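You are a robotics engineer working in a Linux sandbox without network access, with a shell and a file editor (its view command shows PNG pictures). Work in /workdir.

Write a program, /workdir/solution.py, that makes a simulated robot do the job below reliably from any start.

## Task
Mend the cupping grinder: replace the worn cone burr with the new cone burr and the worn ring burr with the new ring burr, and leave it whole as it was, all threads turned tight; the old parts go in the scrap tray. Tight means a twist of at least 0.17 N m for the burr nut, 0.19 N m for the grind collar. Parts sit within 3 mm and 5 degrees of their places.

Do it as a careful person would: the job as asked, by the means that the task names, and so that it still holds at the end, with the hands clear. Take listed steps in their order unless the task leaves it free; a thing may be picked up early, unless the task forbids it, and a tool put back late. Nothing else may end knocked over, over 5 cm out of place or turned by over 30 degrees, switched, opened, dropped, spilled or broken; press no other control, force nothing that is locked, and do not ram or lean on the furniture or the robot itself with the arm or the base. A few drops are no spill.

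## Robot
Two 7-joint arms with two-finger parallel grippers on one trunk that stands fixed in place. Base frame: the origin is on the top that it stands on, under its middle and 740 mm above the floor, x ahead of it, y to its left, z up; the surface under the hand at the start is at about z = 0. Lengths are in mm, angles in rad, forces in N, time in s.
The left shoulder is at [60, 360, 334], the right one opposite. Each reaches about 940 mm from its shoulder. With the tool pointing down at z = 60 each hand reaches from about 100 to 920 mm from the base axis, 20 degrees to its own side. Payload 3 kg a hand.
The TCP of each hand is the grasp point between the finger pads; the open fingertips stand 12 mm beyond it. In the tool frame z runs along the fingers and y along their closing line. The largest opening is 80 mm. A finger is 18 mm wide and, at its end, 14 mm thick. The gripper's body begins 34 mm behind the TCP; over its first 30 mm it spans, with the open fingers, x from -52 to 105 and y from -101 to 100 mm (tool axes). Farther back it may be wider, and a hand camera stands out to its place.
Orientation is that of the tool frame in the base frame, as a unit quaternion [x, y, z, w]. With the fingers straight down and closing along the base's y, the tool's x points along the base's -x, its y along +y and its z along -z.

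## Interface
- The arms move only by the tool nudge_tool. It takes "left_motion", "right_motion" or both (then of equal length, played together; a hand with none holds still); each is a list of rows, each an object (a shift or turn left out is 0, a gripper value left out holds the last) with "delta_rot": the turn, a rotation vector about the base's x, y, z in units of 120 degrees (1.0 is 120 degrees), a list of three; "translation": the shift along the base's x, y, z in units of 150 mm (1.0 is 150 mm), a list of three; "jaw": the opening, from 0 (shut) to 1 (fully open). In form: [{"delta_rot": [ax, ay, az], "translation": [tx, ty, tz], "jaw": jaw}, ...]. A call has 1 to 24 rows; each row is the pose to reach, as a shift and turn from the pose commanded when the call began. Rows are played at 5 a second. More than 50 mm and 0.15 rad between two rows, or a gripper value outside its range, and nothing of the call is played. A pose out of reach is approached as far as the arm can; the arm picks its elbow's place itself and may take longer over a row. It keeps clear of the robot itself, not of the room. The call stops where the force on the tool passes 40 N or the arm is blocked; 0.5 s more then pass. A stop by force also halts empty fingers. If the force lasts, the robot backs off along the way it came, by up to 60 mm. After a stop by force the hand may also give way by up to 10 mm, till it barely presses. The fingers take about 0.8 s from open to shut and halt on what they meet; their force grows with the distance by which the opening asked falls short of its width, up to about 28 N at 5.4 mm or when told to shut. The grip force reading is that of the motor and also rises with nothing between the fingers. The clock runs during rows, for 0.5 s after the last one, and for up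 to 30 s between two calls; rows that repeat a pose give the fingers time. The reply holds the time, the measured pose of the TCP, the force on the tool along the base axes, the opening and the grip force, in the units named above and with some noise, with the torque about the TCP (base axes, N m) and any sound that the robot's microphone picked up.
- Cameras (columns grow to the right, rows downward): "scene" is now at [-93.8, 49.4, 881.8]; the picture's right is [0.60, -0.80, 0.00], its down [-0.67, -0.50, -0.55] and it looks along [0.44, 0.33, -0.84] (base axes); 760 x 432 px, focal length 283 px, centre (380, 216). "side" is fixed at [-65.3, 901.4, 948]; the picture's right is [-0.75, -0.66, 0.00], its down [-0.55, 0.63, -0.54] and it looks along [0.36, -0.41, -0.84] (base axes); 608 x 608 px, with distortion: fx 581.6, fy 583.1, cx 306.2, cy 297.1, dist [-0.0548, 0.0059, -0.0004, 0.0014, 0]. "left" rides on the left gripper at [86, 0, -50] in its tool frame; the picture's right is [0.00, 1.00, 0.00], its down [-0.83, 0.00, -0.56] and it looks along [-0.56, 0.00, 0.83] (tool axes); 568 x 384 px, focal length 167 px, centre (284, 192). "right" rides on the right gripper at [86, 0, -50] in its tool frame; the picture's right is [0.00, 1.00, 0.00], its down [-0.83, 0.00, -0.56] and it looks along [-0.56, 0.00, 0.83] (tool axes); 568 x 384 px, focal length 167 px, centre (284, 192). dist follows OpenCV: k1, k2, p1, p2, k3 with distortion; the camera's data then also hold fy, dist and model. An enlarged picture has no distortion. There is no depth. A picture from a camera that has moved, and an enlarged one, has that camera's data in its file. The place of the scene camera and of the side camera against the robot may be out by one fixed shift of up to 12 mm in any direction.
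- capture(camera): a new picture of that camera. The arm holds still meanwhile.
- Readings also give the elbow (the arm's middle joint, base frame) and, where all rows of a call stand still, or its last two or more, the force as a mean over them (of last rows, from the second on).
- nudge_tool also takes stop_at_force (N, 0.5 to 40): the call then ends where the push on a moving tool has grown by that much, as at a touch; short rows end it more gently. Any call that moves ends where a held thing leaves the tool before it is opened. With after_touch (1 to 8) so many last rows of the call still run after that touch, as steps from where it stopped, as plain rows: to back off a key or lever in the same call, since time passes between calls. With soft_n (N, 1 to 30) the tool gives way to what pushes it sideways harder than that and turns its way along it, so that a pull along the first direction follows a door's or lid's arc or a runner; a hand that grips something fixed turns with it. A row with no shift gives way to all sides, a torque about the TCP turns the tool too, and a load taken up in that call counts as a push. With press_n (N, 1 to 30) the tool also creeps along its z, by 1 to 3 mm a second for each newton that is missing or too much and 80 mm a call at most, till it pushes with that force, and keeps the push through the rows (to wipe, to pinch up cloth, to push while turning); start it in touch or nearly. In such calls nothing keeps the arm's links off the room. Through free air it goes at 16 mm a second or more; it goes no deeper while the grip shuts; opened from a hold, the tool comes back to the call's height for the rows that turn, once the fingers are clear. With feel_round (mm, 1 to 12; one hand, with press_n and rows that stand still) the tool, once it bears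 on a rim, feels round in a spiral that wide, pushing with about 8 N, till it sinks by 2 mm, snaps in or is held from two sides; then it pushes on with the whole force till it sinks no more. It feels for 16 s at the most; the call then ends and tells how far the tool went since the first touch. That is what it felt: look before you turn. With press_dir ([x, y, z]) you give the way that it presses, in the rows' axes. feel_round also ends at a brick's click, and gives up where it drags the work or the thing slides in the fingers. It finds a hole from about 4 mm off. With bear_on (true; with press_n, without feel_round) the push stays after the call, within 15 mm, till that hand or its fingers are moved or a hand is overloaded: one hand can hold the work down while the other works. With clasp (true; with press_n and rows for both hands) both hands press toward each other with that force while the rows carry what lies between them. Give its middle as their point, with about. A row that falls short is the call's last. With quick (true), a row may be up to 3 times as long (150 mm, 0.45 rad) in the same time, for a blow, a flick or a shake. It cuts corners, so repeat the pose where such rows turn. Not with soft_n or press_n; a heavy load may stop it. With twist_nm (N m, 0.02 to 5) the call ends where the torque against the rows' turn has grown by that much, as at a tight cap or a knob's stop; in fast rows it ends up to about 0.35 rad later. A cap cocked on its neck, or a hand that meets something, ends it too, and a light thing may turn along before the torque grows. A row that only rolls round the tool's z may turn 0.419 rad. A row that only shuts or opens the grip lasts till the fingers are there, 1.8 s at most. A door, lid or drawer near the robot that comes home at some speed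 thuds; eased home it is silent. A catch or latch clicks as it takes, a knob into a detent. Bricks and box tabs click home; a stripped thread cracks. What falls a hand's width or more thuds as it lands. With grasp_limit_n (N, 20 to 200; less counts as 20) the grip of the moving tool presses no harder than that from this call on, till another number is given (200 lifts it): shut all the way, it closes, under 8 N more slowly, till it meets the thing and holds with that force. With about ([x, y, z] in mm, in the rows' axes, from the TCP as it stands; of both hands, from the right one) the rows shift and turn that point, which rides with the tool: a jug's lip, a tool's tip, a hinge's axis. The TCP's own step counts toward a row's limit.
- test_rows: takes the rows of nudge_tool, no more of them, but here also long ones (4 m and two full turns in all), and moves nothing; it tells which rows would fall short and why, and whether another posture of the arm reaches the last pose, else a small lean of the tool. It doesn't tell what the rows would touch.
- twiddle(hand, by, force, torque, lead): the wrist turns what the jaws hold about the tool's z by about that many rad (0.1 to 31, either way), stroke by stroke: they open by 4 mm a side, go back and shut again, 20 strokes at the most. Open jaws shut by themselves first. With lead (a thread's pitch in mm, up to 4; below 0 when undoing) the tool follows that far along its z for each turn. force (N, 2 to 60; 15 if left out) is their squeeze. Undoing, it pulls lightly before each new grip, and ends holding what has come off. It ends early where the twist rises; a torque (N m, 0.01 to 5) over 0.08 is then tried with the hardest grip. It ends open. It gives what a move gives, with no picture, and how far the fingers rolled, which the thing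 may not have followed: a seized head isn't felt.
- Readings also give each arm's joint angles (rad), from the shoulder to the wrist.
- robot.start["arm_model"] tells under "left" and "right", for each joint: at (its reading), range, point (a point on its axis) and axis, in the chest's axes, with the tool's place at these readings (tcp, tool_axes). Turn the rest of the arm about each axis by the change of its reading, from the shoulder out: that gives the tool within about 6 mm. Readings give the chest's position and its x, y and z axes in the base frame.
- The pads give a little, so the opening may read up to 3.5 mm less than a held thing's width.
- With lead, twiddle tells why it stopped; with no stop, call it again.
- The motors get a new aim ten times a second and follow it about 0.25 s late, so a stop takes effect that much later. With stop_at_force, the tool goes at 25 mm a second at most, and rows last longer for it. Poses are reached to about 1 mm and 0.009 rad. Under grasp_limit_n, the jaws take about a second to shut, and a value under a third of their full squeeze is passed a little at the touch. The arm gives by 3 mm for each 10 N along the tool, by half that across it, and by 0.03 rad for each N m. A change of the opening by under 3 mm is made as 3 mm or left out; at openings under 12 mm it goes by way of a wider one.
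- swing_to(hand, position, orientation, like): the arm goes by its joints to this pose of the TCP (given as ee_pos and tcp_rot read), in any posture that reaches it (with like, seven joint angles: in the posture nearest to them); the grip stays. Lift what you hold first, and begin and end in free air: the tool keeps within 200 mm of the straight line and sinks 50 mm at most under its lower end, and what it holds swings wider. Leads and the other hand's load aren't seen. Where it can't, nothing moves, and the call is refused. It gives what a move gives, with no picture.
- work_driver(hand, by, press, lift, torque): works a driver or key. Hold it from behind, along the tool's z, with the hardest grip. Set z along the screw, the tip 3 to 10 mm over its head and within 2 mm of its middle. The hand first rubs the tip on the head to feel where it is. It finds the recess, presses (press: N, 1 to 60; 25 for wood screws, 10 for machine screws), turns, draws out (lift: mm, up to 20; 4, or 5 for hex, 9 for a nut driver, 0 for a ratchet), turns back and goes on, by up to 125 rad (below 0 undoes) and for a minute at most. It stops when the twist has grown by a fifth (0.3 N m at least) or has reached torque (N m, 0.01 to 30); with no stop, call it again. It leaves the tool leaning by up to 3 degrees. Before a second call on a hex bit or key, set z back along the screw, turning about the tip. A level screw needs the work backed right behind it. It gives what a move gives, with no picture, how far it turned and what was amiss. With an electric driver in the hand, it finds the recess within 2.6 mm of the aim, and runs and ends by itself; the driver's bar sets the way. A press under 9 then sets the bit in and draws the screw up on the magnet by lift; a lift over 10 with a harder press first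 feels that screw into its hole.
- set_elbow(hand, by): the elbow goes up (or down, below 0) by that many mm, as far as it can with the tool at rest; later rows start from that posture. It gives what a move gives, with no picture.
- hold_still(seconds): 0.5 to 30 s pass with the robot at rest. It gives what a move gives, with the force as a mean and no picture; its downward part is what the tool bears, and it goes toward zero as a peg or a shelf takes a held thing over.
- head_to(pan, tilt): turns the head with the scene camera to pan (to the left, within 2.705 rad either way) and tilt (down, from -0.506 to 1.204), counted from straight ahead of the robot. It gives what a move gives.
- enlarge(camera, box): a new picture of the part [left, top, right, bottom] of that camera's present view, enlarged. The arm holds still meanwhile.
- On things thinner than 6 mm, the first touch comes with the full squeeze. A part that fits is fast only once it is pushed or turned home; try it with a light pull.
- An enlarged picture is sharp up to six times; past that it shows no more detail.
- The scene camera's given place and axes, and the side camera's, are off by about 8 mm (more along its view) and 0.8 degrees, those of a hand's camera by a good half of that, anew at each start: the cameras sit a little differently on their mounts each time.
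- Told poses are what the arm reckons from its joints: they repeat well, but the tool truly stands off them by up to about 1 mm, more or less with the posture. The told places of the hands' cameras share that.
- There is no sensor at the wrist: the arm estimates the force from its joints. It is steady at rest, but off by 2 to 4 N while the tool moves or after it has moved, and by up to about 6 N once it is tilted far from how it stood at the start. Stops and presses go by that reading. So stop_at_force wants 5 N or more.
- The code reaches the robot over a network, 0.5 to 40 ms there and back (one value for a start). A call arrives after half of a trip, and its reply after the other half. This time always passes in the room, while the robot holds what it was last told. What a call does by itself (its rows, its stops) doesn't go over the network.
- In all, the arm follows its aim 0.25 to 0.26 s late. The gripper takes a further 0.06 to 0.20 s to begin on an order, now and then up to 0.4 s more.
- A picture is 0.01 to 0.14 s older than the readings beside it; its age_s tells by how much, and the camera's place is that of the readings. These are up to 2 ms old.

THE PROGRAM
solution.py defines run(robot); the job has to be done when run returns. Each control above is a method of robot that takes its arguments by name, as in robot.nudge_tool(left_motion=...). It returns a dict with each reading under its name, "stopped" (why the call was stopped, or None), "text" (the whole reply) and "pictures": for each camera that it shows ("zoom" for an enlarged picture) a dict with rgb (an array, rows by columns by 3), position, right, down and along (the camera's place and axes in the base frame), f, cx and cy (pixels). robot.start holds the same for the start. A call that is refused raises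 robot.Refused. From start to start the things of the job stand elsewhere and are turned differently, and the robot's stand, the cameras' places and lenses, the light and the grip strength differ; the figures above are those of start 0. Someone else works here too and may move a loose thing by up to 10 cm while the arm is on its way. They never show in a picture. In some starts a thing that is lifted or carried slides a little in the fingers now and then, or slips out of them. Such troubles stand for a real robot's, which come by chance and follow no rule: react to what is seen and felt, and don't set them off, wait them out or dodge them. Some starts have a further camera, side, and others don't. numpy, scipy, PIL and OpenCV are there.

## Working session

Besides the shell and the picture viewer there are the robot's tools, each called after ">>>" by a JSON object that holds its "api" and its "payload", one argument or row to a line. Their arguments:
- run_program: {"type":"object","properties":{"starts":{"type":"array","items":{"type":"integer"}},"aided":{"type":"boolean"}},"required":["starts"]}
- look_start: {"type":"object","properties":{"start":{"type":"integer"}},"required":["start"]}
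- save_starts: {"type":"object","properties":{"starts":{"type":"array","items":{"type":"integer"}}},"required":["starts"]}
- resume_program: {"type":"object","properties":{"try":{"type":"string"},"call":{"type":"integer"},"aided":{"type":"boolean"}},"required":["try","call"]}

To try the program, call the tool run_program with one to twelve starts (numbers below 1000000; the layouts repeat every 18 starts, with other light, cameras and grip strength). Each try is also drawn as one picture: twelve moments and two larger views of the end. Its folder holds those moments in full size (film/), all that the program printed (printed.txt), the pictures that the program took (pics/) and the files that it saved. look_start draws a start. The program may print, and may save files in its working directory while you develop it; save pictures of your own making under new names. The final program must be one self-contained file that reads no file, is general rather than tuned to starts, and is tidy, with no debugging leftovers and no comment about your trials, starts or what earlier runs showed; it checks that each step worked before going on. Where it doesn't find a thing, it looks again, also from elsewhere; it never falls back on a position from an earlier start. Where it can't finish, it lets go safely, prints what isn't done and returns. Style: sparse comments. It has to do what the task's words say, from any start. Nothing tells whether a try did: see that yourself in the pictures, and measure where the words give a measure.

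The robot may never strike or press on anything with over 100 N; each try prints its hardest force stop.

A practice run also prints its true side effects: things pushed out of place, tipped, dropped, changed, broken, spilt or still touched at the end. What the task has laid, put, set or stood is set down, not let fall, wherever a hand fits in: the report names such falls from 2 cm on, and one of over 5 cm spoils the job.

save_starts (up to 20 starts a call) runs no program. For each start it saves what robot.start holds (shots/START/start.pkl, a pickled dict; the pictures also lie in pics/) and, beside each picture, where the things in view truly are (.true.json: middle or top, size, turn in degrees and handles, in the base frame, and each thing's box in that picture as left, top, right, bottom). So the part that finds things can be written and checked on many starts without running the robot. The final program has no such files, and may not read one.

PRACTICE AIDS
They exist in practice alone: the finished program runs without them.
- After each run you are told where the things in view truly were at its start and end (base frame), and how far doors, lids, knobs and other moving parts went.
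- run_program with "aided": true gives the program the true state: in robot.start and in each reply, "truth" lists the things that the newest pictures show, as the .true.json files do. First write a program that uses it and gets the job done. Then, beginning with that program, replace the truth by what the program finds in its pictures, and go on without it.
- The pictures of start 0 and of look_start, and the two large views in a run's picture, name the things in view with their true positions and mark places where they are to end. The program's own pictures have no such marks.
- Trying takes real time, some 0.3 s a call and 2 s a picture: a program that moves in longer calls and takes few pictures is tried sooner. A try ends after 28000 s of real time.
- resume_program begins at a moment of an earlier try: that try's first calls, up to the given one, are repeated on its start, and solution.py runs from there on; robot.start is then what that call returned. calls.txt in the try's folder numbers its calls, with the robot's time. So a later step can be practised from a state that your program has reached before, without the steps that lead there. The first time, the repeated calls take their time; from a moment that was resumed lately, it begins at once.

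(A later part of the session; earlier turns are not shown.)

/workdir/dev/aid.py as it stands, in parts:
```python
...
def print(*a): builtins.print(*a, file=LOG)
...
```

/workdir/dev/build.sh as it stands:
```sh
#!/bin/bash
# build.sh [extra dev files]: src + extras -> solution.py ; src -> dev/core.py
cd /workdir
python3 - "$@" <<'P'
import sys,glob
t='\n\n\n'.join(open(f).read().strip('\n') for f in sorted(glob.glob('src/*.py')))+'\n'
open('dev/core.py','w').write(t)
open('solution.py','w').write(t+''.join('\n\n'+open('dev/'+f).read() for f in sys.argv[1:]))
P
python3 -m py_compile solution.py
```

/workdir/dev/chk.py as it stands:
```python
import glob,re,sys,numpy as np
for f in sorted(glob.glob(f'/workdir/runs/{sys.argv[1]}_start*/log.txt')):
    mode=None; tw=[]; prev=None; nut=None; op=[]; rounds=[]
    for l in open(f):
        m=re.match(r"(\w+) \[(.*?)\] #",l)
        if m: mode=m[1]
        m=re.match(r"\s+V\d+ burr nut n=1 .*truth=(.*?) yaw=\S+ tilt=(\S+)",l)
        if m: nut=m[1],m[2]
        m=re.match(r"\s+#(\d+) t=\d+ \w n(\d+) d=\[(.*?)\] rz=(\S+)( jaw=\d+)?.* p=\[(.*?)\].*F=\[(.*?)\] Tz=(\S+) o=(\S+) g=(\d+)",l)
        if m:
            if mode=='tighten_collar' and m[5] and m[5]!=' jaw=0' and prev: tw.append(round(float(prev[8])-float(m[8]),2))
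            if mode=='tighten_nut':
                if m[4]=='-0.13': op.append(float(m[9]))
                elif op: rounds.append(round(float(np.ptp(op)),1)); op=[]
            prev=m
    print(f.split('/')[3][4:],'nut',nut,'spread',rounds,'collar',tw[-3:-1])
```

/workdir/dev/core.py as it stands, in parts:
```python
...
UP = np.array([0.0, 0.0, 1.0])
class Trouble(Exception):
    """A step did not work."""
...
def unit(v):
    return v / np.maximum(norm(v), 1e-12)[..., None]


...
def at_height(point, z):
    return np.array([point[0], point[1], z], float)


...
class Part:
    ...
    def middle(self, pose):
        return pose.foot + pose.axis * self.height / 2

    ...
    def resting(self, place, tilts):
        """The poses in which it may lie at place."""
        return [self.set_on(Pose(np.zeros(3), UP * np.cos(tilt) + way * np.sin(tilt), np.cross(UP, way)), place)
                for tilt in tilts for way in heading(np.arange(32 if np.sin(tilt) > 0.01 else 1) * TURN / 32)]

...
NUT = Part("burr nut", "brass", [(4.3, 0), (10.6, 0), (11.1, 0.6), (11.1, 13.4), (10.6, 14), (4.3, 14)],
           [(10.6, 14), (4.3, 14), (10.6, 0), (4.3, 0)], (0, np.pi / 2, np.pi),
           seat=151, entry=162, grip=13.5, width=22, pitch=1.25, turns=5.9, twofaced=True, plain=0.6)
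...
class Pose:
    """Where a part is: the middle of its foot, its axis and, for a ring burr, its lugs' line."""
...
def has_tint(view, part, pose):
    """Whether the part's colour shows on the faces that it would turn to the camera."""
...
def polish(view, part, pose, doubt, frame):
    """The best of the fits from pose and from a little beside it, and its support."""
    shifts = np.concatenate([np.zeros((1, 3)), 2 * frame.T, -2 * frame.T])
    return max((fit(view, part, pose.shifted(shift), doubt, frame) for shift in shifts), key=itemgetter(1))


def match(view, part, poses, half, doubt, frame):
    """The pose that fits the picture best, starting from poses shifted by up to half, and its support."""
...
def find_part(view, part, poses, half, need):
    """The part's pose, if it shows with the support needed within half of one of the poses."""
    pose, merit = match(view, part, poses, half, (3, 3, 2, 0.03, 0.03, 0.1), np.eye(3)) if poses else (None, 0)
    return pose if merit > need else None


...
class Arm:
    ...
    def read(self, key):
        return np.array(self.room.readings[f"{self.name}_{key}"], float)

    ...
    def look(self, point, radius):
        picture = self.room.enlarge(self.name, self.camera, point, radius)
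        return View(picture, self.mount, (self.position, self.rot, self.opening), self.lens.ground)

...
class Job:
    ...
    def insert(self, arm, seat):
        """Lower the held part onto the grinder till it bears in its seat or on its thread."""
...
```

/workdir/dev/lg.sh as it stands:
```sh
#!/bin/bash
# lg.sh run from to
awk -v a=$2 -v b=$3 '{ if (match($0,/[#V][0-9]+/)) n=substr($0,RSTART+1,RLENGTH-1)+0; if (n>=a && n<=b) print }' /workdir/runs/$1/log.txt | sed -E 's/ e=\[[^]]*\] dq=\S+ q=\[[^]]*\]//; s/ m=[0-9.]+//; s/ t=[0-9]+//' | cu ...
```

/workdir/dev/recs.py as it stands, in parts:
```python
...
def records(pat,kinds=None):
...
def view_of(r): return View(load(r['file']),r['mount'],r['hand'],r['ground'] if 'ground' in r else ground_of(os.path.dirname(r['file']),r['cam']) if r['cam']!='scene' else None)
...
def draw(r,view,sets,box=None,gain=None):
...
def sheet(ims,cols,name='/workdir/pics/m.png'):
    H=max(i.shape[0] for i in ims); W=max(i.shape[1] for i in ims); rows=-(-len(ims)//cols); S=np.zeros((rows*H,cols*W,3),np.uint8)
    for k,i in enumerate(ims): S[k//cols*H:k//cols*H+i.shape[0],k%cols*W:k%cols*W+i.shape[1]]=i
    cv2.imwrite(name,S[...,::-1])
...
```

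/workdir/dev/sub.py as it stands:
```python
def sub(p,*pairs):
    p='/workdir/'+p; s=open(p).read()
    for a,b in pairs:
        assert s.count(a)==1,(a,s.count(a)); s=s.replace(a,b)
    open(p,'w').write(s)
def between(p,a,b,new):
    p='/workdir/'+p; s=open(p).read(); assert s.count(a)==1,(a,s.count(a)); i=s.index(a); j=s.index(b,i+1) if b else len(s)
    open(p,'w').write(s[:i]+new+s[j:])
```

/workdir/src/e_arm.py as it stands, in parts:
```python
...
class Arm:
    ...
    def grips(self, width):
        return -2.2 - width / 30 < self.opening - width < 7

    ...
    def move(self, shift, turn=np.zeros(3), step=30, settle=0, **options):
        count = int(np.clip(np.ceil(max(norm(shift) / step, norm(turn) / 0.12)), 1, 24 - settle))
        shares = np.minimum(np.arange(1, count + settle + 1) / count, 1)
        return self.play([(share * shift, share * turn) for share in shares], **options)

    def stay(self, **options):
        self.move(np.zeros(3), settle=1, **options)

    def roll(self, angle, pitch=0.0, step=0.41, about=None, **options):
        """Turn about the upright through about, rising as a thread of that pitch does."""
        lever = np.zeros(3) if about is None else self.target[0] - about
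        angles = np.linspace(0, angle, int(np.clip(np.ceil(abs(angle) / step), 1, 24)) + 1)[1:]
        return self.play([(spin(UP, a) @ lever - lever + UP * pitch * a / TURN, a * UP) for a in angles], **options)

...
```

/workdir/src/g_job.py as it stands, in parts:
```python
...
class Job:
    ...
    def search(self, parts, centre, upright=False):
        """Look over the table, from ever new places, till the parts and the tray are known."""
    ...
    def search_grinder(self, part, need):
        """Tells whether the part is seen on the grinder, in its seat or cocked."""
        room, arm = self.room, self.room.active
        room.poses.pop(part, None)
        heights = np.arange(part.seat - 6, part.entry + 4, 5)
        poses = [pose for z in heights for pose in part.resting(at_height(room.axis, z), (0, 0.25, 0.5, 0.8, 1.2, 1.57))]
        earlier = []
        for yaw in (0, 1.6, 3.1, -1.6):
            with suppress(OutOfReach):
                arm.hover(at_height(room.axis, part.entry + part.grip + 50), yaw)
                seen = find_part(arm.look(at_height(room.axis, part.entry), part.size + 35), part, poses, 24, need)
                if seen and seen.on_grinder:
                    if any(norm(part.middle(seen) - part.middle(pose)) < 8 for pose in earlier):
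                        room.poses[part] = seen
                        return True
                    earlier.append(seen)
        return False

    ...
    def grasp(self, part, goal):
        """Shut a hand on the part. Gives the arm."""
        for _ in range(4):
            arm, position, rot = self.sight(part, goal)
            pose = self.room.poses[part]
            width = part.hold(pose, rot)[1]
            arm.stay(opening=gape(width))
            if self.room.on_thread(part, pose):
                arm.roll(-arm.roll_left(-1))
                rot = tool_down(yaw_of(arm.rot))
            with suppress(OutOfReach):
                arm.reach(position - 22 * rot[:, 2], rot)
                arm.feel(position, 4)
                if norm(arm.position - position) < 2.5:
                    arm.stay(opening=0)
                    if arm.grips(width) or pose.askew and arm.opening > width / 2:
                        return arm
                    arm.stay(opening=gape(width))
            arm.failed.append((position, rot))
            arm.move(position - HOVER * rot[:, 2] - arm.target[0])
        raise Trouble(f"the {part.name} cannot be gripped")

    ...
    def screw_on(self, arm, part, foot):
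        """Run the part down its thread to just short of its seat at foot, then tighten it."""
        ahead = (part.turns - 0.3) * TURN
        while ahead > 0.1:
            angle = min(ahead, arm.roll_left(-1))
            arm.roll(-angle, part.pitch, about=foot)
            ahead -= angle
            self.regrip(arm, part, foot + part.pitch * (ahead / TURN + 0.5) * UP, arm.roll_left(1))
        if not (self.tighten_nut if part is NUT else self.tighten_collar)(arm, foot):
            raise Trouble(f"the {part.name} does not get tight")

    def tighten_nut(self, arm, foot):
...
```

```bash
cd /workdir; dev/lg.sh 050_start610009 262 300 190
```

```text
  #262 l swing p=[356.5 100.2 211.4] yaw=-1.05 tilt=0.00 F=[-0.9 0.0 -0.6] Tz=0.00 o=16.8 g=40  
  V263 held new cone burr s=0.91 moved=[-1.3 0.6 -0.1] tilt=0.4 (was 0.3) err=[-0.9 -0.6 -0.0] [358.0 100.0 198.0] yaw=-33 tilt=1 lug=165
  #264 l n1 d=[-0.8 0.8 -20.1] rz=-0.00 p=[356.2 100.9 190.8] yaw=-1.05 tilt=0.01 F=[-1.0 2.4 -0.1] Tz=0.18 o=16.9 g=40  
  #265 l n21 d=[0.0 0.0 -41.0] rz=0.00 stop_=7 p=[355.6 100.3 153.2] yaw=-1.05 tilt=0.01 F=[0.1 0.1 0.3] Tz=0.06 o=16.9 g=40 TOUCH 
  #266 l n2 d=[0.0 0.0 0.0] rz=0.00 jaw=26 p=[355.6 101.5 153.2] yaw=-1.05 tilt=0.01 F=[0.2 -1.0 -0.5] Tz=-0.01 o=25.9 g=0  
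  #267 l n4 d=[0.3 0.2 50.0] rz=0.00 p=[356.2 101.8 203.3] yaw=-1.05 tilt=0.01 F=[-1.1 -0.8 0.3] Tz=-0.03 o=25.9 g=0  
  V268 new cone burr n=1 half=18 s=0.76/0.35000000000000003 got=[356.3 99.9 140.7] tilt=0 truth=[356.0 100.0 140.0] yaw=-33 tilt=0 err=[0.3 -0.1 0.7]
install ['burr nut'] #268 real=717 cpu=56
take ['burr nut', ''] #268 real=717 cpu=56
  #269 l swing p=[215.4 -40.9 183.3] yaw=-0.00 tilt=0.00 F=[0.6 1.0 0.9] Tz=0.03 o=25.9 g=0  
  #270 l swing p=[215.7 -41.0 63.3] yaw=-0.00 tilt=0.01 F=[1.4 0.4 0.3] Tz=0.18 o=25.9 g=0  
  V271 burr nut n=35 half=18 s=0.88/0.5499999999999999 got=[215.0 -41.0 7.8] tilt=1 truth=[216.0 -40.0 7.0] yaw=74 tilt=0 err=[-1.0 -1.0 0.8]
  #272 l n2 d=[0.0 0.0 0.0] rz=0.00 jaw=36 p=[216.1 -41.0 63.3] yaw=-0.00 tilt=0.00 F=[1.4 0.7 0.1] Tz=0.19 o=35.9 g=0  
  #273 l n1 d=[-0.5 -0.2 -28.0] rz=-0.00 p=[214.7 -40.6 35.4] yaw=-0.00 tilt=0.00 F=[0.0 0.3 -0.9] Tz=0.07 o=35.9 g=0  
  #274 l n6 d=[0.0 0.0 -22.0] rz=0.00 stop_=7 p=[215.6 -41.0 13.6] yaw=-0.00 tilt=0.00 F=[0.4 -1.5 -0.3] Tz=0.13 o=35.9 g=0  
  #275 l n2 d=[0.0 0.0 0.0] rz=0.00 jaw=0 p=[215.6 -41.0 13.7] yaw=-0.00 tilt=0.00 F=[0.4 -1.3 0.1] Tz=0.13 o=22.2 g=39  
  #276 l n5 d=[0.0 0.0 50.0] rz=0.00 p=[215.3 -40.9 63.6] yaw=-0.00 tilt=0.00 F=[-1.0 -0.9 -1.1] Tz=-0.12 o=22.2 g=40  
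  V277 held burr nut s=0.93 moved=[-0.7 -0.8 -1.0] tilt=0.1 (was 0.0) err=[-0.4 -0.7 -0.9] [215.0 -41.0 57.0] yaw=74 tilt=0 lug=90
insert ['left', ''] #277 real=730 cpu=58
  #278 l swing p=[215.4 -41.4 182.8] yaw=-0.00 tilt=0.00 F=[0.9 -0.4 -0.3] Tz=-0.04 o=22.2 g=40  
  #279 l swing p=[357.3 99.9 199.1] yaw=0.53 tilt=0.00 F=[0.9 0.1 -0.7] Tz=-0.06 o=22.2 g=40  
  V280 held burr nut s=0.93 moved=[0.6 -1.0 0.1] tilt=0.3 (was 0.2) err=[0.3 -1.2 -0.3] [357.0 100.0 193.0] yaw=104 tilt=0 lug=120
  #281 l n2 d=[0.0 0.0 0.0] rz=0.52 p=[357.0 99.4 199.0] yaw=1.04 tilt=0.00 F=[0.1 -0.4 -0.6] Tz=-0.08 o=22.2 g=40  
  #282 l n1 d=[0.5 0.6 -19.9] rz=0.00 p=[356.6 100.2 179.6] yaw=1.05 tilt=0.01 F=[-0.3 0.1 0.1] Tz=0.08 o=22.2 g=39  
  #283 l n10 d=[0.0 0.0 -19.0] rz=0.00 stop_=7 p=[356.1 100.6 171.9] yaw=1.04 tilt=0.00 F=[0.1 0.9 -2.5] Tz=0.06 o=22.2 g=40 TOUCH 
screw_on ['left', 'burr nut', '[356.7 99.7 151.0]'] #283 real=741 cpu=58
  #284 l n13 d=[-0.5 -1.1 -1.0] rz=-5.11 p=[356.6 98.2 175.3] yaw=2.21 tilt=0.00 F=[-0.9 0.9 6.9] Tz=0.10 o=22.2 g=40  
  #285 l n2 d=[0.0 0.0 0.0] rz=0.00 jaw=36 p=[356.5 98.3 175.3] yaw=2.22 tilt=0.00 F=[0.7 -0.3 0.5] Tz=0.10 o=36.2 g=0  
  #286 l n13 d=[0.0 0.0 0.0] rz=5.01 p=[357.1 99.0 173.2] yaw=0.94 tilt=0.00 F=[0.6 0.3 -0.2] Tz=-0.03 o=36.2 g=0  
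  #287 l n1 d=[1.1 0.1 0.2] rz=0.00 p=[357.8 98.8 173.2] yaw=0.94 tilt=0.00 F=[1.3 -0.2 0.6] Tz=-0.02 o=36.2 g=0  
  #288 l n1 d=[-1.1 0.9 -2.1] rz=0.00 p=[356.9 99.6 171.4] yaw=0.95 tilt=0.00 F=[1.6 -0.6 1.1] Tz=0.03 o=36.4 g=0  
  #289 l n2 d=[0.0 0.0 0.0] rz=0.00 jaw=0 p=[358.5 98.1 177.4] yaw=0.95 tilt=0.01 F=[1.6 -4.7 12.2] Tz=0.07 o=0.0 g=28  
  TROUBLE the burr nut is not between the fingers
recover ['burr nut'] #289 real=757 cpu=58
  #290 l n2 d=[0.0 0.0 0.0] rz=0.00 jaw=21 p=[358.4 98.2 177.1] yaw=0.95 tilt=0.01 F=[1.3 -1.5 -0.2] Tz=0.09 o=21.0 g=0  
  #291 l n4 d=[-0.2 0.2 50.0] rz=0.00 p=[356.0 100.4 221.0] yaw=0.95 tilt=0.01 F=[0.5 0.8 -1.0] Tz=-0.09 o=21.0 g=0  
search_grinder ['burr nut', ''] #291 real=759 cpu=58
  #292 l swing p=[355.5 98.9 225.8] yaw=-0.00 tilt=0.00 F=[-0.1 0.2 -0.1] Tz=0.08 o=21.0 g=0  
  V293 burr nut n=805 half=24 s=0.61/0.45 got=[351.1 95.4 171.6] tilt=68 truth=[368.0 90.0 149.0] yaw=-132 tilt=76 err=[-16.9 5.4 22.6]
  #294 l swing p=[355.9 99.0 225.6] yaw=1.20 tilt=0.00 F=[-0.1 0.8 -1.2] Tz=-0.01 o=21.0 g=0  
  V295 burr nut n=805 half=24 s=0.55/0.45 got=[354.6 76.0 177.2] tilt=29 truth=[368.0 90.0 149.0] yaw=-132 tilt=76 err=[-13.4 -14.0 28.2]
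  #296 l swing p=[356.0 99.1 225.5] yaw=3.10 tilt=0.00 F=[-0.1 1.0 0.1] Tz=-0.14 o=21.0 g=0  
  V297 burr nut n=805 half=24 s=0.50/0.45 got=[372.4 89.5 156.6] tilt=29 truth=[368.0 90.0 149.0] yaw=-132 tilt=76 err=[4.4 -0.5 7.6]
  #298 l swing p=[356.1 98.9 224.9] yaw=-1.60 tilt=0.00 F=[0.4 0.7 0.2] Tz=-0.01 o=21.0 g=0  
  V299 burr nut n=805 half=24 s=0.58/0.45 got=[371.6 117.1 176.8] tilt=68 truth=[368.0 90.0 149.0] yaw=-132 tilt=76 err=[3.6 27.1 27.8]
search ['', '[356.7 99.7 151.0]'] #299 real=787 cpu=67
  #300 l swing p=[312.7 135.0 360.0] yaw=-2.25 tilt=0.00 F=[0.4 0.1 -0.1] Tz=0.07 o=21.0 g=0  
```

```bash
cd /workdir; dev/lg.sh 050_start610006 305 320 210; echo; dev/lg.sh 050_start600016 463 470 170; python3 dev/chk.py 050
```

```text
  #305 l n2 d=[0.0 0.0 0.0] rz=0.00 jaw=36 p=[354.8 101.1 165.7] yaw=2.32 tilt=0.00 F=[0.5 -1.4 0.3] Tz=-0.04 o=35.8 g=0  
  #306 l n13 d=[0.0 0.0 0.0] rz=5.01 p=[357.8 100.7 166.4] yaw=1.07 tilt=0.00 F=[-0.7 1.4 -1.3] Tz=-0.10 o=35.8 g=0  
  #307 l n1 d=[0.0 0.0 -0.0] rz=0.01 p=[357.7 100.7 166.3] yaw=1.07 tilt=0.00 F=[-1.2 0.2 -0.2] Tz=-0.02 o=35.8 g=0  
  #308 l n2 d=[0.0 0.0 0.0] rz=0.00 jaw=0 p=[356.9 101.3 165.6] yaw=1.07 tilt=0.01 F=[-4.8 3.7 -0.8] Tz=-0.03 o=22.2 g=40  
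  #309 l n13 d=[0.0 0.0 -1.0] rz=-5.03 p=[354.8 101.2 164.7] yaw=2.32 tilt=0.01 F=[-10.7 2.0 -0.8] Tz=-0.04 o=22.2 g=40  
  #310 l n2 d=[0.0 0.0 0.0] rz=0.00 jaw=36 p=[354.8 101.2 164.7] yaw=2.31 tilt=0.01 F=[-0.6 0.0 -0.6] Tz=-0.02 o=36.2 g=0  
  #311 l n13 d=[0.0 0.0 0.0] rz=5.03 p=[357.4 100.7 165.2] yaw=1.08 tilt=0.00 F=[1.1 -0.4 -2.5] Tz=-0.08 o=36.2 g=0  
  #312 l n1 d=[0.0 0.0 0.0] rz=0.01 p=[357.5 100.5 165.3] yaw=1.08 tilt=0.00 F=[0.1 -0.7 -0.7] Tz=0.00 o=36.2 g=0  
  #313 l n2 d=[0.0 0.0 0.0] rz=0.00 jaw=0 p=[357.1 100.5 166.1] yaw=1.08 tilt=0.00 F=[1.6 -1.2 0.4] Tz=-0.08 o=27.5 g=4 STOP stopped in row 1 (left hand): the force on the tool passed its limit at 40 N (the rea
tighten_nut ['left', '[356.7 100.3 151.0]'] #313 real=817 cpu=58
  #314 l n1 d=[0.0 0.0 0.0] rz=-0.13 p=[356.7 101.0 165.5] yaw=0.95 tilt=0.00 F=[-1.3 0.2 -1.9] Tz=0.03 o=22.5 g=1  
  #315 l n1 d=[0.0 0.0 0.0] rz=-0.13 p=[356.8 100.9 165.5] yaw=0.82 tilt=0.00 F=[-0.8 -0.5 -0.8] Tz=-0.11 o=22.5 g=2  
  #316 l n1 d=[0.0 0.0 0.0] rz=-0.13 p=[357.0 100.9 165.5] yaw=0.69 tilt=0.00 F=[-0.1 -2.2 -1.0] Tz=-0.04 o=22.5 g=2  
  #317 l n1 d=[0.0 0.0 0.0] rz=-0.13 p=[357.1 100.7 165.4] yaw=0.56 tilt=0.01 F=[0.6 -1.1 -1.2] Tz=0.04 o=22.5 g=2  
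  #318 l n1 d=[0.0 0.0 0.0] rz=-0.13 p=[357.1 100.6 165.4] yaw=0.42 tilt=0.01 F=[0.6 -3.1 -0.3] Tz=0.00 o=22.5 g=2  
  #319 l n1 d=[0.0 0.0 0.0] rz=-0.13 p=[356.7 100.5 165.4] yaw=0.30 tilt=0.00 F=[0.5 -2.7 -0.4] Tz=0.01 o=22.5 g=2  
  #320 l n1 d=[0.0 0.0 0.0] rz=-0.13 p=[356.6 100.2 165.4] yaw=0.17 tilt=0.01 F=[0.0 -4.0 -1.5] Tz=-0.03 o=22.5 g=1  

  V463 held hopper lid s=0.88 moved=[-0.6 -0.2 -0.2] tilt=0.2 (was 0.0) err=[0.5 -0.4 0.2] [156.0 120.0 64.0] yaw=-105 tilt=0 lug=90
insert ['right', ''] #463 real=1160 cpu=71
  #464 r swing p=[312.3 132.8 345.7] yaw=0.17 tilt=0.25 F=[0.4 0.4 1.1] Tz=0.04 o=20.3 g=30  
  #465 r swing p=[355.4 99.7 288.5] yaw=0.00 tilt=0.00 F=[-0.7 0.8 1.2] Tz=0.07 o=20.3 g=30  
  V466 held hopper lid s=0.48 moved=[5.0 0.6 6.8] tilt=12.7 (was 0.2) err=[3.0 1.3 -5.2] [354.0 99.0 265.0] yaw=-136 tilt=13 lug=60
  OUT insert the right arm cannot get there
  OUT install the right arm cannot get there
recover ['hopper lid'] #466 real=1166 cpu=71
  #467 r n5 d=[0.0 0.0 50.0] rz=0.00 p=[355.1 99.4 338.3] yaw=0.00 tilt=0.00 F=[0.0 1.7 0.9] Tz=0.07 o=19.9 g=30  
lay_aside ['right', ''] #467 real=1169 cpu=71
  #468 r swing p=[147.0 81.3 400.3] yaw=1.31 tilt=0.01 F=[-0.3 1.3 1.3] Tz=0.00 o=19.9 g=30  
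  #469 r swing p=[152.9 108.8 82.0] yaw=1.31 tilt=0.22 F=[0.2 0.8 0.2] Tz=0.12 o=19.9 g=30  
  V470 held hopper lid s=0.78 moved=[-1.9 -0.1 5.2] tilt=0.7 (was 0.7) err=[-0.6 -0.5 -0.4] [153.0 111.0 58.0] yaw=-66 tilt=1 lug=135
set_down ['right', '[155.9 119.6 0.0]'] #470 real=1178 cpu=72
start600014 nut ('[306.0 50.0 158.0]', '0') spread [0.0, 0.3, 0.5, 0.5] collar [-0.2, 0.04]
start600016 nut ('[356.0 100.0 158.0]', '0') spread [0.0, 0.5, 0.5, 0.5] collar [0.32, -0.01]
start610002 nut ('[356.0 400.0 158.0]', '0') spread [0.3, 0.6, 0.3, 0.3] collar [-0.1, -0.09]
start610003 nut ('[306.0 50.0 158.0]', '0') spread [0.0, 0.5, 0.5, 0.5] collar [0.02, -0.12]
start610004 nut ('[306.0 50.0 158.0]', '0') spread [0.0, 0.4, 0.7, 0.7] collar [0.32, -0.07]
start610005 nut ('[306.0 50.0 158.0]', '0') spread [0.0, 0.5, 0.5, 0.5] collar [0.37, 0.08]
start610006 nut ('[356.0 100.0 158.0]', '0') spread [0.0, 0.4, 0.4, 0.4] collar [-0.32, -0.01]
start610007 nut ('[356.0 100.0 158.0]', '0') spread [0.0, 0.3, 0.3, 0.3] collar [0.41, 0.1]
start610008 nut ('[356.0 0.0 158.0]', '0') spread [0.0, 0.5, 0.5, 0.5] collar [0.36, 0.02]
start610009 nut ('[368.0 90.0 149.0]', '76') spread [] collar []
start610010 nut ('[306.0 50.0 158.0]', '0') spread [0.0, 0.3, 0.3, 0.3] collar [0.04, 0.33]
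start610011 nut ('[356.0 0.0 158.0]', '0') spread [0.0, 0.3, 0.3, 0.3] collar [0.34, 0.0]
```

```bash
cd /workdir; cat > dev/first.py <<'P'
import glob,re,sys,numpy as np
pat=re.compile(r"\s+#(\d+) t=\d+ (\w) n(\d+) d=\[(.*?)\] rz=(\S+)(.*?) p=\[(.*?)\].*F=\[(.*?)\] Tz=(\S+) o=(\S+) g=(\d+)")
rows={'burr nut':[],'grind collar':[]}
for f in sorted(x for r in sys.argv[1:] for x in glob.glob(f'/workdir/runs/{r}_start*/log.txt')):
    L=open(f).read().split('\n')
    for i,l in enumerate(L):
        m=re.match(r"screw_on \['(\w+)', '(.*?)', '\[(.*?)\]'",l)
        if not m: continue
        a=next(x for x in map(pat.match,L[i::-1]) if x); b=next(x for x in map(pat.match,L[i:]) if x); v=lambda s:np.array(s.split(),float)
        rows[m[2]].append((round(v(b[7])[2]-v(a[7])[2],1),f.split('/')[3],a[7],b[7],m[3],a[8],b[8],b[5],b[4]))
for k,R in rows.items():
    print(k,len(R),np.percentile([r[0] for r in R],[0,10,50,90,100]))
    for r in sorted(R)[-7:]+sorted(R)[:3]: print('  ',r)
P
python3 dev/first.py 036 038 039 040 045 050
python3 - <<'P'
import sys; sys.path.insert(0,'/workdir/dev')
from recs import *
ims=[]
for r in records('050_start610009',['part','held']):
    if r['n'] in (280,293,295,297,299): ims.append(draw(r,view_of(r),[],(np.array([360,97,152. if r['n']>280 else 185]),42)))
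sheet(ims,3,'/tmp/s4.png')
P
```

```text
burr nut 59 [-1.4 -1.2 -0.9 -0.7  3.4]
   (np.float64(-0.7), '045_start500001', '355.9 100.0 171.9', '355.6 99.9 171.2', '356.2 99.9 151.0', '-0.8 -0.6 1.2', '-3.2 -3.2 0.7', '-5.04', '0.1 -0.3 -1.0')
   (np.float64(-0.7), '045_start500026', '355.5 100.8 171.8', '355.1 100.7 171.1', '356.1 100.0 151.0', '-2.4 1.2 0.3', '-5.2 5.5 -0.1', '-5.02', '-0.4 -1.1 -1.0')
   (np.float64(-0.7), '045_start500038', '306.1 350.3 172.2', '306.0 350.2 171.5', '305.8 349.8 151.0', '0.7 -0.6 1.5', '1.9 -4.9 2.7', '-4.92', '-0.7 -0.1 -1.0')
   (np.float64(-0.7), '045_start500040', '355.8 400.2 172.1', '356.0 399.8 171.4', '355.9 400.9 151.0', '-1.0 -0.9 2.0', '-3.6 -2.3 3.4', '-4.90', '0.7 0.5 -1.0')
   (np.float64(-0.5), '050_start610004', '306.4 50.7 172.2', '305.7 50.3 171.7', '306.4 50.5 151.0', '-0.1 2.1 1.5', '-3.7 1.2 2.0', '-5.13', '-0.2 -0.1 -1.0')
   (np.float64(0.2), '045_start500016', '355.3 -1.0 172.0', '356.9 -1.2 172.2', '356.9 -0.6 151.0', '-3.5 -2.8 -6.3', '-1.5 2.3 -2.2', '-5.13', '1.3 -1.2 -1.0')
   (np.float64(3.4), '050_start610009', '356.1 100.6 171.9', '356.6 98.2 175.3', '356.7 99.7 151.0', '0.1 0.9 -2.5', '-0.9 0.9 6.9', '-5.11', '-0.5 -1.1 -1.0')
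   (np.float64(-1.4), '038_start400014', '356.1 399.0 172.9', '356.0 400.1 171.5', '356.2 399.2 151.0', '0.1 0.4 1.6', '-0.8 4.1 -3.5', '-4.61', '0.3 0.0 -0.9')
   (np.float64(-1.4), '039_start400024', '355.6 -0.3 172.0', '356.0 -0.2 170.6', '355.0 0.5 151.0', '1.0 2.0 -1.1', '4.7 -1.3 -1.0', '-5.14', '0.4 1.1 -1.0')
   (np.float64(-1.4), '040_start500002', '305.0 350.5 174.7', '305.3 349.8 173.3', '305.0 349.9 151.0', '0.3 -0.5 2.9', '2.1 4.6 1.9', '-4.94', '-0.6 -0.5 -1.0')
grind collar 57 [-2.1  -1.84 -1.6  -1.4  -1.3 ]
   (np.float64(-1.4), '038_start400014', '355.2 398.6 162.9', '356.6 400.1 161.5', '356.2 399.2 123.0', '10.3 2.0 -11.4', '-6.5 7.4 1.0', '-4.60', '1.7 -0.4 -1.5')
   (np.float64(-1.4), '039_start400029', '356.1 100.4 162.7', '355.5 100.4 161.3', '355.6 101.0 123.0', '-0.6 0.5 -0.9', '-0.6 -3.9 0.9', '-5.02', '0.2 0.9 -1.6')
   (np.float64(-1.4), '040_start500004', '355.8 400.3 162.1', '355.9 400.3 160.7', '355.8 400.9 123.0', '9.1 1.4 -10.4', '-1.2 -7.2 -1.6', '-4.52', '0.7 0.7 -1.4')
   (np.float64(-1.4), '050_start610008', '355.7 0.9 161.9', '355.0 1.0 160.5', '354.5 0.8 123.0', '0.5 -0.1 0.8', '4.8 -7.6 -1.5', '-5.11', '-0.8 1.0 -1.6')
   (np.float64(-1.3), '038_start400013', '306.1 149.3 162.4', '307.0 149.4 161.1', '305.9 150.2 123.0', '0.8 1.4 0.5', '1.6 -3.2 0.5', '-5.00', '0.7 0.8 -1.6')
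   (np.float64(-1.3), '039_start400028', '356.8 50.2 162.4', '356.9 49.9 161.1', '356.2 50.1 123.0', '1.4 -1.8 1.1', '2.5 -0.6 0.0', '-5.07', '-0.4 0.5 -1.6')
   (np.float64(-1.3), '045_start500026', '356.1 100.2 162.5', '356.0 99.8 161.2', '356.1 99.5 123.0', '0.5 -0.6 1.7', '1.8 2.8 -0.3', '-5.06', '-0.7 -0.5 -1.6')
   (np.float64(-2.1), '040_start500002', '305.2 350.8 162.7', '305.0 349.9 160.6', '305.0 349.9 123.0', '0.4 0.0 1.3', '1.1 -2.2 1.7', '-4.98', '-1.0 -0.5 -1.6')
   (np.float64(-2.0), '040_start500007', '306.3 50.9 162.5', '305.4 50.7 160.5', '306.5 49.8 123.0', '-1.1 1.1 -0.2', '-2.5 3.4 -2.6', '-5.08', '-0.9 -0.8 -1.6')
   (np.float64(-1.9), '050_start610003', '305.6 49.0 162.4', '306.6 49.1 160.5', '305.7 50.1 123.0', '1.9 0.0 -0.3', '2.6 -1.8 -0.5', '-5.13', '1.1 0.5 -1.6')
```

View /tmp/s4.png

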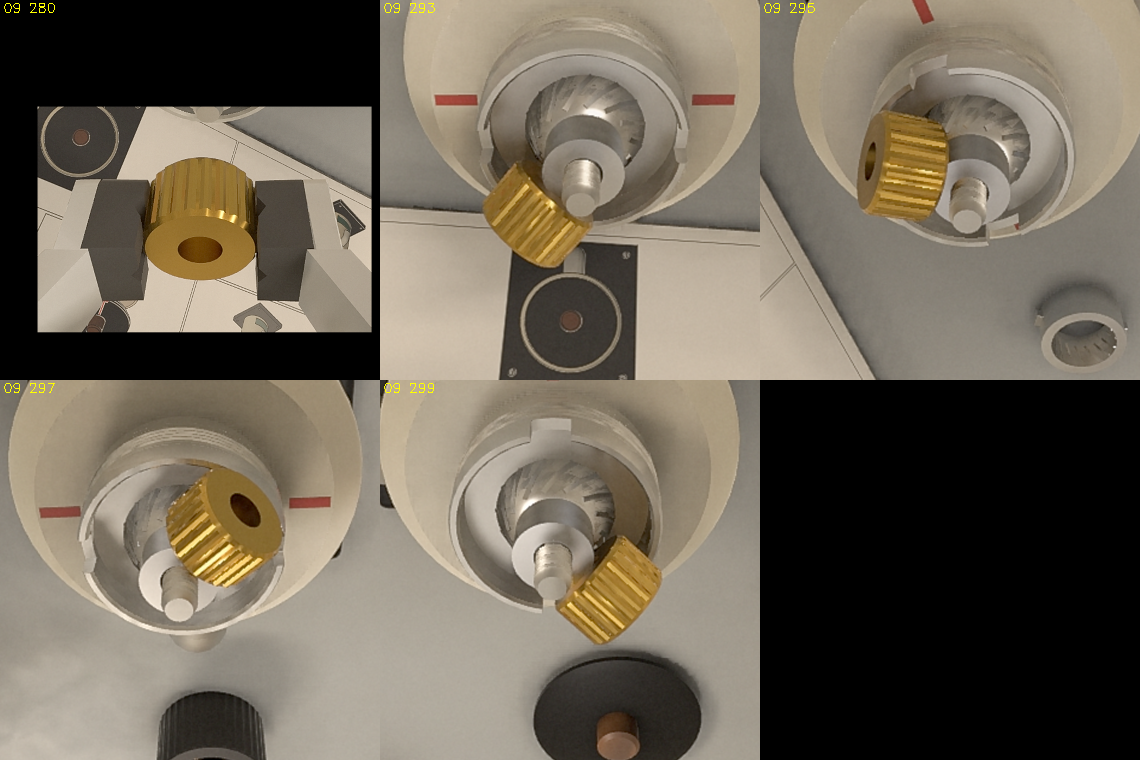

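```bash
cd /workdir; python3 - <<'P'
import sys; sys.path.insert(0,'dev')
from sub import sub
sub('src/g_job.py',
('heights = np.arange(part.seat - 6, part.entry + 4, 5)','heights = np.arange(part.seat - 16, part.entry + 4, 5)'),
('''            arm.roll(-angle, part.pitch, about=foot)
''','''            arm.roll(-angle, part.pitch, about=foot)
            if arm.position[2] > arm.target[0][2] + 2.5:
                arm.part = part
                del self.room.poses[part]
                raise Trouble(f"the {part.name} has climbed off its thread")
'''),
('''        arm.stay(opening=0)
        if not arm.grips(part.width):''','''        arm.shut()
        if not arm.grips(part.width):'''),
('''                    arm.stay(opening=0)
                    if arm.grips(width)''','''                    arm.shut()
                    if arm.grips(width)'''))
sub('src/e_arm.py',('''        self.move(np.zeros(3), settle=1, **options)
''','''        return self.move(np.zeros(3), settle=1, **options)

    def shut(self):
        """Close the fingers, and once more if a jolt halts them."""
        if self.stay(opening=0):
            self.stay(opening=0)
'''))
P
dev/build.sh aid.py; cd dev; cat > t_bowl.py <<'P'
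from recs import *
import time
for r in records('050_start610009',['part']):
    if r['n'] in (293,295,297,299):
        v=view_of(r); part=NUT; t0=time.time()
        poses=[pose for z in np.arange(part.seat-16,part.entry+4,5) for pose in part.resting(np.array([356.3,99.9,z]),(0,0.25,0.5,0.8,1.2,1.57))]
        p,s=match(v,part,poses,24,(3,3,2,.03,.03,.1),np.eye(3)); print(r['n'],part.middle(p),np.degrees(p.tilt),p.axis,s,r['t']['centre'],time.time()-t0)
P
OMP_NUM_THREADS=1 python3 t_bowl.py; cd ..; grep -h -B1 -E "TROUBLE.*slipped" runs/0{28,29,30,31,32,33,34,35,36,37,38,39,40,45,50}_*/log.txt 2>/dev/null | grep -v '^--' | cut -c1-110 | paste - - | awk '{$1=$1};1' | cut -c1-170 | head -60
```

```text
293 [351.28  95.42 171.23] 68.2853328926149 [0.5  0.78 0.37] 0.6121912235730147 [368.0, 90.0, 149.0] 3.456496477127075
295 [360.82  77.93 165.25] 89.84971561248081 [-0.84  0.55  0.  ] 0.5737332713407682 [368.0, 90.0, 149.0] 3.186206817626953
297 [367.99  89.29 147.07] 69.07101913553518 [ 0.67 -0.65  0.36] 0.5694167957529123 [368.0, 90.0, 149.0] 3.2345826625823975
299 [369.55  88.1  147.92] 68.85620708623988 [ 0.72 -0.6   0.36] 0.6293936195379822 [368.0, 90.0, 149.0] 3.30134916305542
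#282 t=431 l swing e=[-84.1 -4.3 -2.5] dq=1.15 p=[270.2 -4.2 198.2] yaw=-0.96 tilt=0.01 F=[-0.9 -1.3 0.0] Tz TROUBLE something slipped from the left hand
#124 t=185 r n5 d=[0.0 0.0 56.9] rz=0.00 p=[355.5 -0.4 223.7] yaw=-2.03 tilt=0.00 F=[0.6 -1.3 -0.9] Tz=-0.14 TROUBLE the grind collar has slipped
#311 t=504 r n5 d=[0.0 0.0 50.0] rz=0.00 p=[91.4 -3.4 60.3] yaw=0.78 tilt=0.80 F=[0.7 1.4 -1.3] Tz=0.17 o=0. TROUBLE something slipped from the right hand
#783 t=1124 r n3 d=[0.0 0.0 30.6] rz=0.00 p=[356.3 1.6 200.3] yaw=-2.04 tilt=0.00 F=[-1.3 -0.1 -0.8] Tz=-0.0 TROUBLE something slipped from the right hand
#430 t=682 l swing e=[17.6 261.2 -243.5] dq=0.84 q=[-1.00 -0.14 0.55 2.75 0.16 0.51 -1.25] p=[407.9 540.2 15 TROUBLE something slipped from the left hand
#274 t=443 l n5 d=[0.0 0.0 50.0] rz=0.00 p=[304.4 397.1 74.5] yaw=1.05 tilt=0.00 F=[-0.2 -0.5 -0.3] Tz=0.05 TROUBLE something slipped from the left hand
#262 t=417 r swing e=[-123.2 21.5 -104.2] dq=1.14 q=[0.70 0.95 0.72 1.15 -0.42 1.15 -2.31] p=[359.9 351.5 21 TROUBLE something slipped from the right hand
#604 t=945 r n5 d=[0.0 0.0 50.0] rz=0.00 p=[345.9 148.8 61.2] yaw=0.00 tilt=0.00 F=[0.0 -1.5 1.1] Tz=-0.36 o TROUBLE something slipped from the right hand
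#494 t=776 r n5 d=[0.0 0.0 50.0] rz=0.00 p=[417.9 -310.3 75.2] yaw=-0.79 tilt=0.00 F=[2.1 0.3 -1.3] Tz=0.01 TROUBLE something slipped from the right hand
#235 t=372 l n5 d=[0.0 0.0 58.0] rz=0.00 p=[306.6 50.0 201.6] yaw=-1.83 tilt=0.00 F=[0.2 -1.8 0.6] Tz=-0.10 TROUBLE something slipped from the left hand
#280 t=460 r swing e=[4.1 155.0 -124.3] dq=0.97 q=[1.06 0.47 0.10 1.97 -0.07 0.70 -0.50] p=[310.0 205.0 136. TROUBLE something slipped from the right hand
#114 t=168 l n5 d=[0.0 0.0 56.4] rz=0.00 p=[354.9 -0.4 207.6] yaw=0.86 tilt=0.00 F=[-0.2 -0.5 -0.5] Tz=-0.09 TROUBLE something slipped from the left hand
#223 t=364 l swing e=[0.4 0.2 0.6] dq=0.05 q=[-0.63 0.23 0.84 2.82 -0.80 0.24 0.99] p=[377.2 220.1 63.6] yaw TROUBLE something slipped from the left hand
#239 t=395 l n5 d=[0.0 0.0 58.0] rz=0.00 p=[354.7 -1.2 195.2] yaw=0.53 tilt=0.00 F=[-0.4 1.0 0.1] Tz=-0.04 o TROUBLE something slipped from the left hand
#279 t=439 r swing e=[26.3 95.7 -1.1] dq=0.37 q=[1.00 0.42 0.05 1.85 -0.02 0.87 0.27] p=[381.8 194.5 199.2] TROUBLE something slipped from the right hand
#263 t=401 r n5 d=[0.0 0.0 50.0] rz=0.00 p=[220.7 165.1 73.5] yaw=-1.83 tilt=0.00 F=[0.8 0.1 0.9] Tz=-0.07 o TROUBLE something slipped from the right hand
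#273 t=424 l n5 d=[0.0 0.0 50.0] rz=0.00 p=[176.9 -59.7 63.6] yaw=-1.57 tilt=0.00 F=[-0.3 -0.2 -0.8] Tz=-0.3 TROUBLE something slipped from the left hand
#235 t=360 l n5 d=[0.0 0.0 58.0] rz=0.00 p=[356.8 101.0 211.8] yaw=-1.57 tilt=0.00 F=[1.7 0.0 -1.5] Tz=0.01 TROUBLE something slipped from the left hand
#264 t=412 r swing e=[0.6 0.3 0.6] dq=0.01 q=[1.27 0.46 -0.09 1.80 0.06 0.89 0.11] p=[304.0 244.5 194.8] yaw TROUBLE something slipped from the right hand
#469 t=726 r n5 d=[0.0 0.0 50.0] rz=0.00 p=[204.4 257.0 70.4] yaw=1.83 tilt=0.00 F=[0.1 2.0 -2.0] Tz=-0.16 o TROUBLE something slipped from the right hand
#438 t=667 l swing e=[41.2 -294.7 -98.8] dq=0.80 q=[0.65 0.05 -0.00 2.66 0.00 0.43 1.42] p=[396.9 106.5 124. TROUBLE something slipped from the left hand
#391 t=590 l swing e=[-9.7 0.2 -6.6] dq=0.06 q=[-0.16 0.07 -0.28 2.67 -2.10 -0.06 -0.21] p=[425.3 437.4 118. TROUBLE something slipped from the left hand
#430 t=665 l swing e=[56.2 387.6 -230.7] dq=1.49 q=[-1.19 0.04 0.74 2.80 -0.08 0.30 -1.10] p=[401.1 517.6 99 TROUBLE something slipped from the left hand
#566 t=880 r swing e=[0.4 0.1 -254.2] dq=0.75 q=[0.95 0.21 -0.05 2.64 0.03 0.29 0.08] p=[325.8 -30.6 75.8] y TROUBLE something slipped from the right hand
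#140 t=225 l n6 d=[0.0 0.0 61.0] rz=0.00 p=[356.2 100.5 215.0] yaw=1.05 tilt=0.00 F=[0.5 0.0 -0.7] Tz=-0.13 TROUBLE something slipped from the left hand
#225 t=371 l swing e=[19.3 -60.2 -119.4] dq=0.48 q=[0.52 -0.43 0.08 2.66 0.08 0.90 1.74] p=[377.9 137.0 280. TROUBLE something slipped from the left hand
#222 t=349 l n3 d=[0.0 0.0 24.1] rz=0.00 p=[355.9 101.6 200.9] yaw=1.04 tilt=0.00 F=[-0.5 0.0 0.2] Tz=-0.13 TROUBLE something slipped from the left hand
#219 t=341 r n1 d=[-1.2 0.3 -25.1] rz=0.00 p=[423.9 230.3 37.6] yaw=2.88 tilt=0.01 F=[0.9 0.2 -1.9] Tz=-0.05 TROUBLE something slipped from the right hand
#471 t=709 r n5 d=[0.0 0.0 50.0] rz=0.00 p=[486.9 -210.0 75.6] yaw=0.26 tilt=0.00 F=[0.6 -0.5 -2.0] Tz=-0.15 TROUBLE something slipped from the right hand
#370 t=556 l n5 d=[0.0 0.0 50.0] rz=0.00 p=[404.9 106.1 62.9] yaw=-1.57 tilt=0.00 F=[-1.8 0.6 -1.3] Tz=-0.01 TROUBLE something slipped from the left hand
#147 t=218 r n6 d=[0.0 0.0 61.0] rz=0.00 p=[305.6 149.6 200.8] yaw=1.84 tilt=0.00 F=[0.2 0.5 0.5] Tz=-0.17 o TROUBLE something slipped from the right hand
#409 t=623 r swing e=[36.2 134.0 -105.0] dq=0.51 q=[1.00 0.59 0.07 1.69 -0.05 0.84 -0.55] p=[392.1 234.6 158 TROUBLE something slipped from the right hand
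#254 t=382 l swing e=[-6.6 30.4 -43.9] dq=0.14 q=[1.37 0.22 -0.57 2.53 -2.63 -0.38 0.35] p=[238.7 99.6 103.6 TROUBLE something slipped from the left hand
```

```bash
cd /workdir/dev; cat > t_bowl.py <<'P'
from recs import *
import time
R=[r for r in records('050_start610009',['part']) if r['n'] in (293,295,297,299)]
part=NUT; ax=unit(np.array([.72,-.65,0]))*np.sin(1.33)+UP*np.cos(1.33); T=Pose(np.array([368,90,149.])-7*ax,ax,np.cross(UP,ax))
for r in R:
    v=view_of(r); p,s=polish(v,part,T,(1,1,1,.03,.03,.1),np.eye(3)); print(r['n'],'true',part.middle(p),np.degrees(p.tilt).round(),round(s,2),has_tint(v,part,p))
    for tilts in (np.linspace(0,1.57,9),):
        t0=time.time()
        poses=[pose for z in np.arange(part.seat-16,part.entry+4,5) for pose in part.resting(np.array([356.3,99.9,z]),tilts)]
        p,s=match(v,part,poses,24,(3,3,2,.03,.03,.1),np.eye(3)); print('    ',part.middle(p),np.degrees(p.tilt).round(),p.axis,round(s,2),round(time.time()-t0,1))
    p,s=match(v,part,[Pose(T.foot+[1,1,1],unit(T.axis+[0,0,.1]),T.lug)],18,(3,3,2,.03,.03,.1),np.eye(3)); print('    inspect',part.middle(p),np.degrees(p.tilt).round(),round(s,2))
P
OMP_NUM_THREADS=1 python3 t_bowl.py
```

```text
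293 true [367.59  89.64 150.43] 75.0 0.58 True
     [351.    95.42 171.64] 68.0 [0.5  0.78 0.37] 0.61 5.6
    inspect [369.03  89.25 149.  ] 72.0 0.6
295 true [368.33  88.62 149.37] 76.0 0.81 True
     [360.82  77.93 165.25] 90.0 [-0.84  0.55  0.  ] 0.57 5.5
    inspect [368.39  88.55 149.29] 74.0 0.73
297 true [368.53  89.13 148.74] 76.0 0.77 True
     [369.24  89.22 150.15] 77.0 [ 0.72 -0.65  0.23] 0.78 5.6
    inspect [368.33  89.26 147.52] 73.0 0.73
299 true [368.19  90.31 150.52] 76.0 0.63 True
     [367.8   92.08 151.97] 79.0 [ 0.71 -0.68  0.19] 0.68 5.4
    inspect [368.51  91.78 152.72] 72.0 0.59
```

```bash
cd /workdir; python3 - <<'P'
import sys; sys.path.insert(0,'dev')
from sub import sub
sub('src/g_job.py',
('part.resting(at_height(room.axis, z), (0, 0.25, 0.5, 0.8, 1.2, 1.57))]','part.resting(at_height(room.axis, z), np.linspace(0, 1.57, 9))]'),
('''                seen = find_part(arm.look(at_height(room.axis, part.entry), part.size + 35), part, poses, 24, need)
''','''                view = arm.look(at_height(room.axis, part.entry), part.size + 35)
                seen = find_part(view, part, poses + earlier, 24, need)
'''))
import glob,re,collections
C=collections.Counter(); n=0
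for f in sorted(glob.glob('runs/0[2-5]*/log.txt')):
    L=open(f).read().split('\n'); n+=1
    for i,l in enumerate(L):
        if re.search('TROUBLE.*slipped',l):
            p=next((re.match(r"recover \['(.*?)'",x)[1] for x in L[i:] if x.startswith('recover')),None)
            z=re.search(r' p=\[(\S+) (\S+) (\S+)\]',L[i-1]); C[p]+=1
            g=next((re.search(r'got=\[(.*?)\] tilt=(\d+)',x).groups() for x in L[i:] if re.search(r'got=\[',x) and p and p in x),None)
            print(f.split('/')[1],p,z and z.groups(),'->',g)
print(n,C)
P
```

```text
026_start54 grind collar ('354.1', '400.7', '223.2') -> ('394.7 443.5 28.4', '89')
026_start54 new cone burr ('435.4', '260.0', '74.8') -> ('435.3 260.5 13.2', '0')
028_start82 burr nut ('270.2', '-4.2', '198.2') -> ('103.8 1.6 12.6', '40')
028_start84 grind collar ('355.5', '-0.4', '223.7') -> ('337.8 1.4 155.6', '15')
029_start82 burr nut ('91.4', '-3.4', '60.3') -> ('91.4 -4.5 6.8', '0')
029_start82 burr nut ('356.3', '1.6', '200.3') -> ('356.2 0.6 158.2', '0')
031_start106 new ring burr ('407.9', '540.2', '156.5') -> ('403.4 547.7 10.7', '0')
031_start121 new cone burr ('304.4', '397.1', '74.5') -> ('302.6 394.4 9.1', '0')
032_start142 burr nut ('359.9', '351.5', '213.5') -> ('377.2 223.4 6.8', '0')
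032_start142 new ring burr ('345.9', '148.8', '61.2') -> ('345.4 146.9 8.9', '0')
033_start175 hopper lid ('417.9', '-310.3', '75.2') -> ('420.3 -307.3 13.4', '0')
034_start163 worn cone burr ('306.6', '50.0', '201.6') -> ('306.6 49.9 140.5', '0')
034_start163 new cone burr ('310.0', '205.0', '136.6') -> ('290.8 229.5 12.9', '0')
034_start172 grind collar ('354.9', '-0.4', '207.6') -> ('354.4 -0.3 151.0', '1')
034_start172 burr nut ('377.2', '220.1', '63.6') -> ('380.0 219.6 7.0', '0')
034_start172 worn cone burr ('354.7', '-1.2', '195.2') -> ('355.1 -0.1 141.0', '0')
038_start185 burr nut ('381.8', '194.5', '199.2') -> ('390.3 206.0 6.6', '0')
038_start400016 new cone burr ('220.7', '165.1', '73.5') -> ('229.7 164.3 13.1', '0')
038_start400020 burr nut ('176.9', '-59.7', '63.6') -> ('186.1 -60.3 7.5', '0')
038_start400021 worn cone burr ('356.8', '101.0', '211.8') -> ('469.7 174.1 9.0', '0')
038_start400022 new cone burr ('304.0', '244.5', '194.8') -> ('272.3 200.2 8.8', '180')
038_start400022 new ring burr ('204.4', '257.0', '70.4') -> ('200.2 254.8 11.2', '1')
039_start400032 grind collar ('396.9', '106.5', '124.0') -> ('244.5 166.1 31.1', '91')
040_start500001 new ring burr ('425.3', '437.4', '118.8') -> ('514.7 491.9 11.0', '179')
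040_start500002 new ring burr ('401.1', '517.6', '99.3') -> ('397.2 528.9 8.9', '0')
040_start500002 hopper lid ('325.8', '-30.6', '75.8') -> ('326.2 -29.1 12.2', '1')
040_start500009 worn ring burr ('356.2', '100.5', '215.0') -> ('356.9 100.5 139.8', '0')
040_start500009 burr nut ('377.9', '137.0', '280.6') -> ('365.3 428.0 10.4', '20')
043_start500016 None ('181.2', '95.5', '344.9') -> None
044_start500024 None ('261.6', '339.4', '188.5') -> None
044_start500025 None ('409.0', '-134.0', '61.9') -> None
044_start500026 None ('415.4', '-60.9', '88.2') -> None
044_start500028 grind collar ('356.2', '-1.4', '223.8') -> ('349.8 3.1 153.2', '18')
045_start500009 burr nut ('355.9', '101.6', '200.9') -> ('354.7 100.2 166.4', '1')
045_start500024 burr nut ('423.9', '230.3', '37.6') -> ('419.9 226.1 6.8', '0')
045_start500025 hopper lid ('486.9', '-210.0', '75.6') -> ('485.3 -211.6 13.6', '0')
045_start500028 new ring burr ('404.9', '106.1', '62.9') -> ('407.3 105.7 10.9', '0')
045_start500039 worn ring burr ('305.6', '149.6', '200.8') -> ('305.4 149.4 140.1', '0')
050_start610007 new ring burr ('392.1', '234.6', '158.9') -> ('400.6 241.1 10.8', '0')
050_start610011 new cone burr ('238.7', '99.6', '103.6') -> ('237.4 107.3 10.4', '0')
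198 Counter({'burr nut': 10, 'new ring burr': 7, 'new cone burr': 6, 'grind collar': 5, None: 4, 'hopper lid': 3, 'worn cone burr': 3, 'worn ring burr': 2})
```

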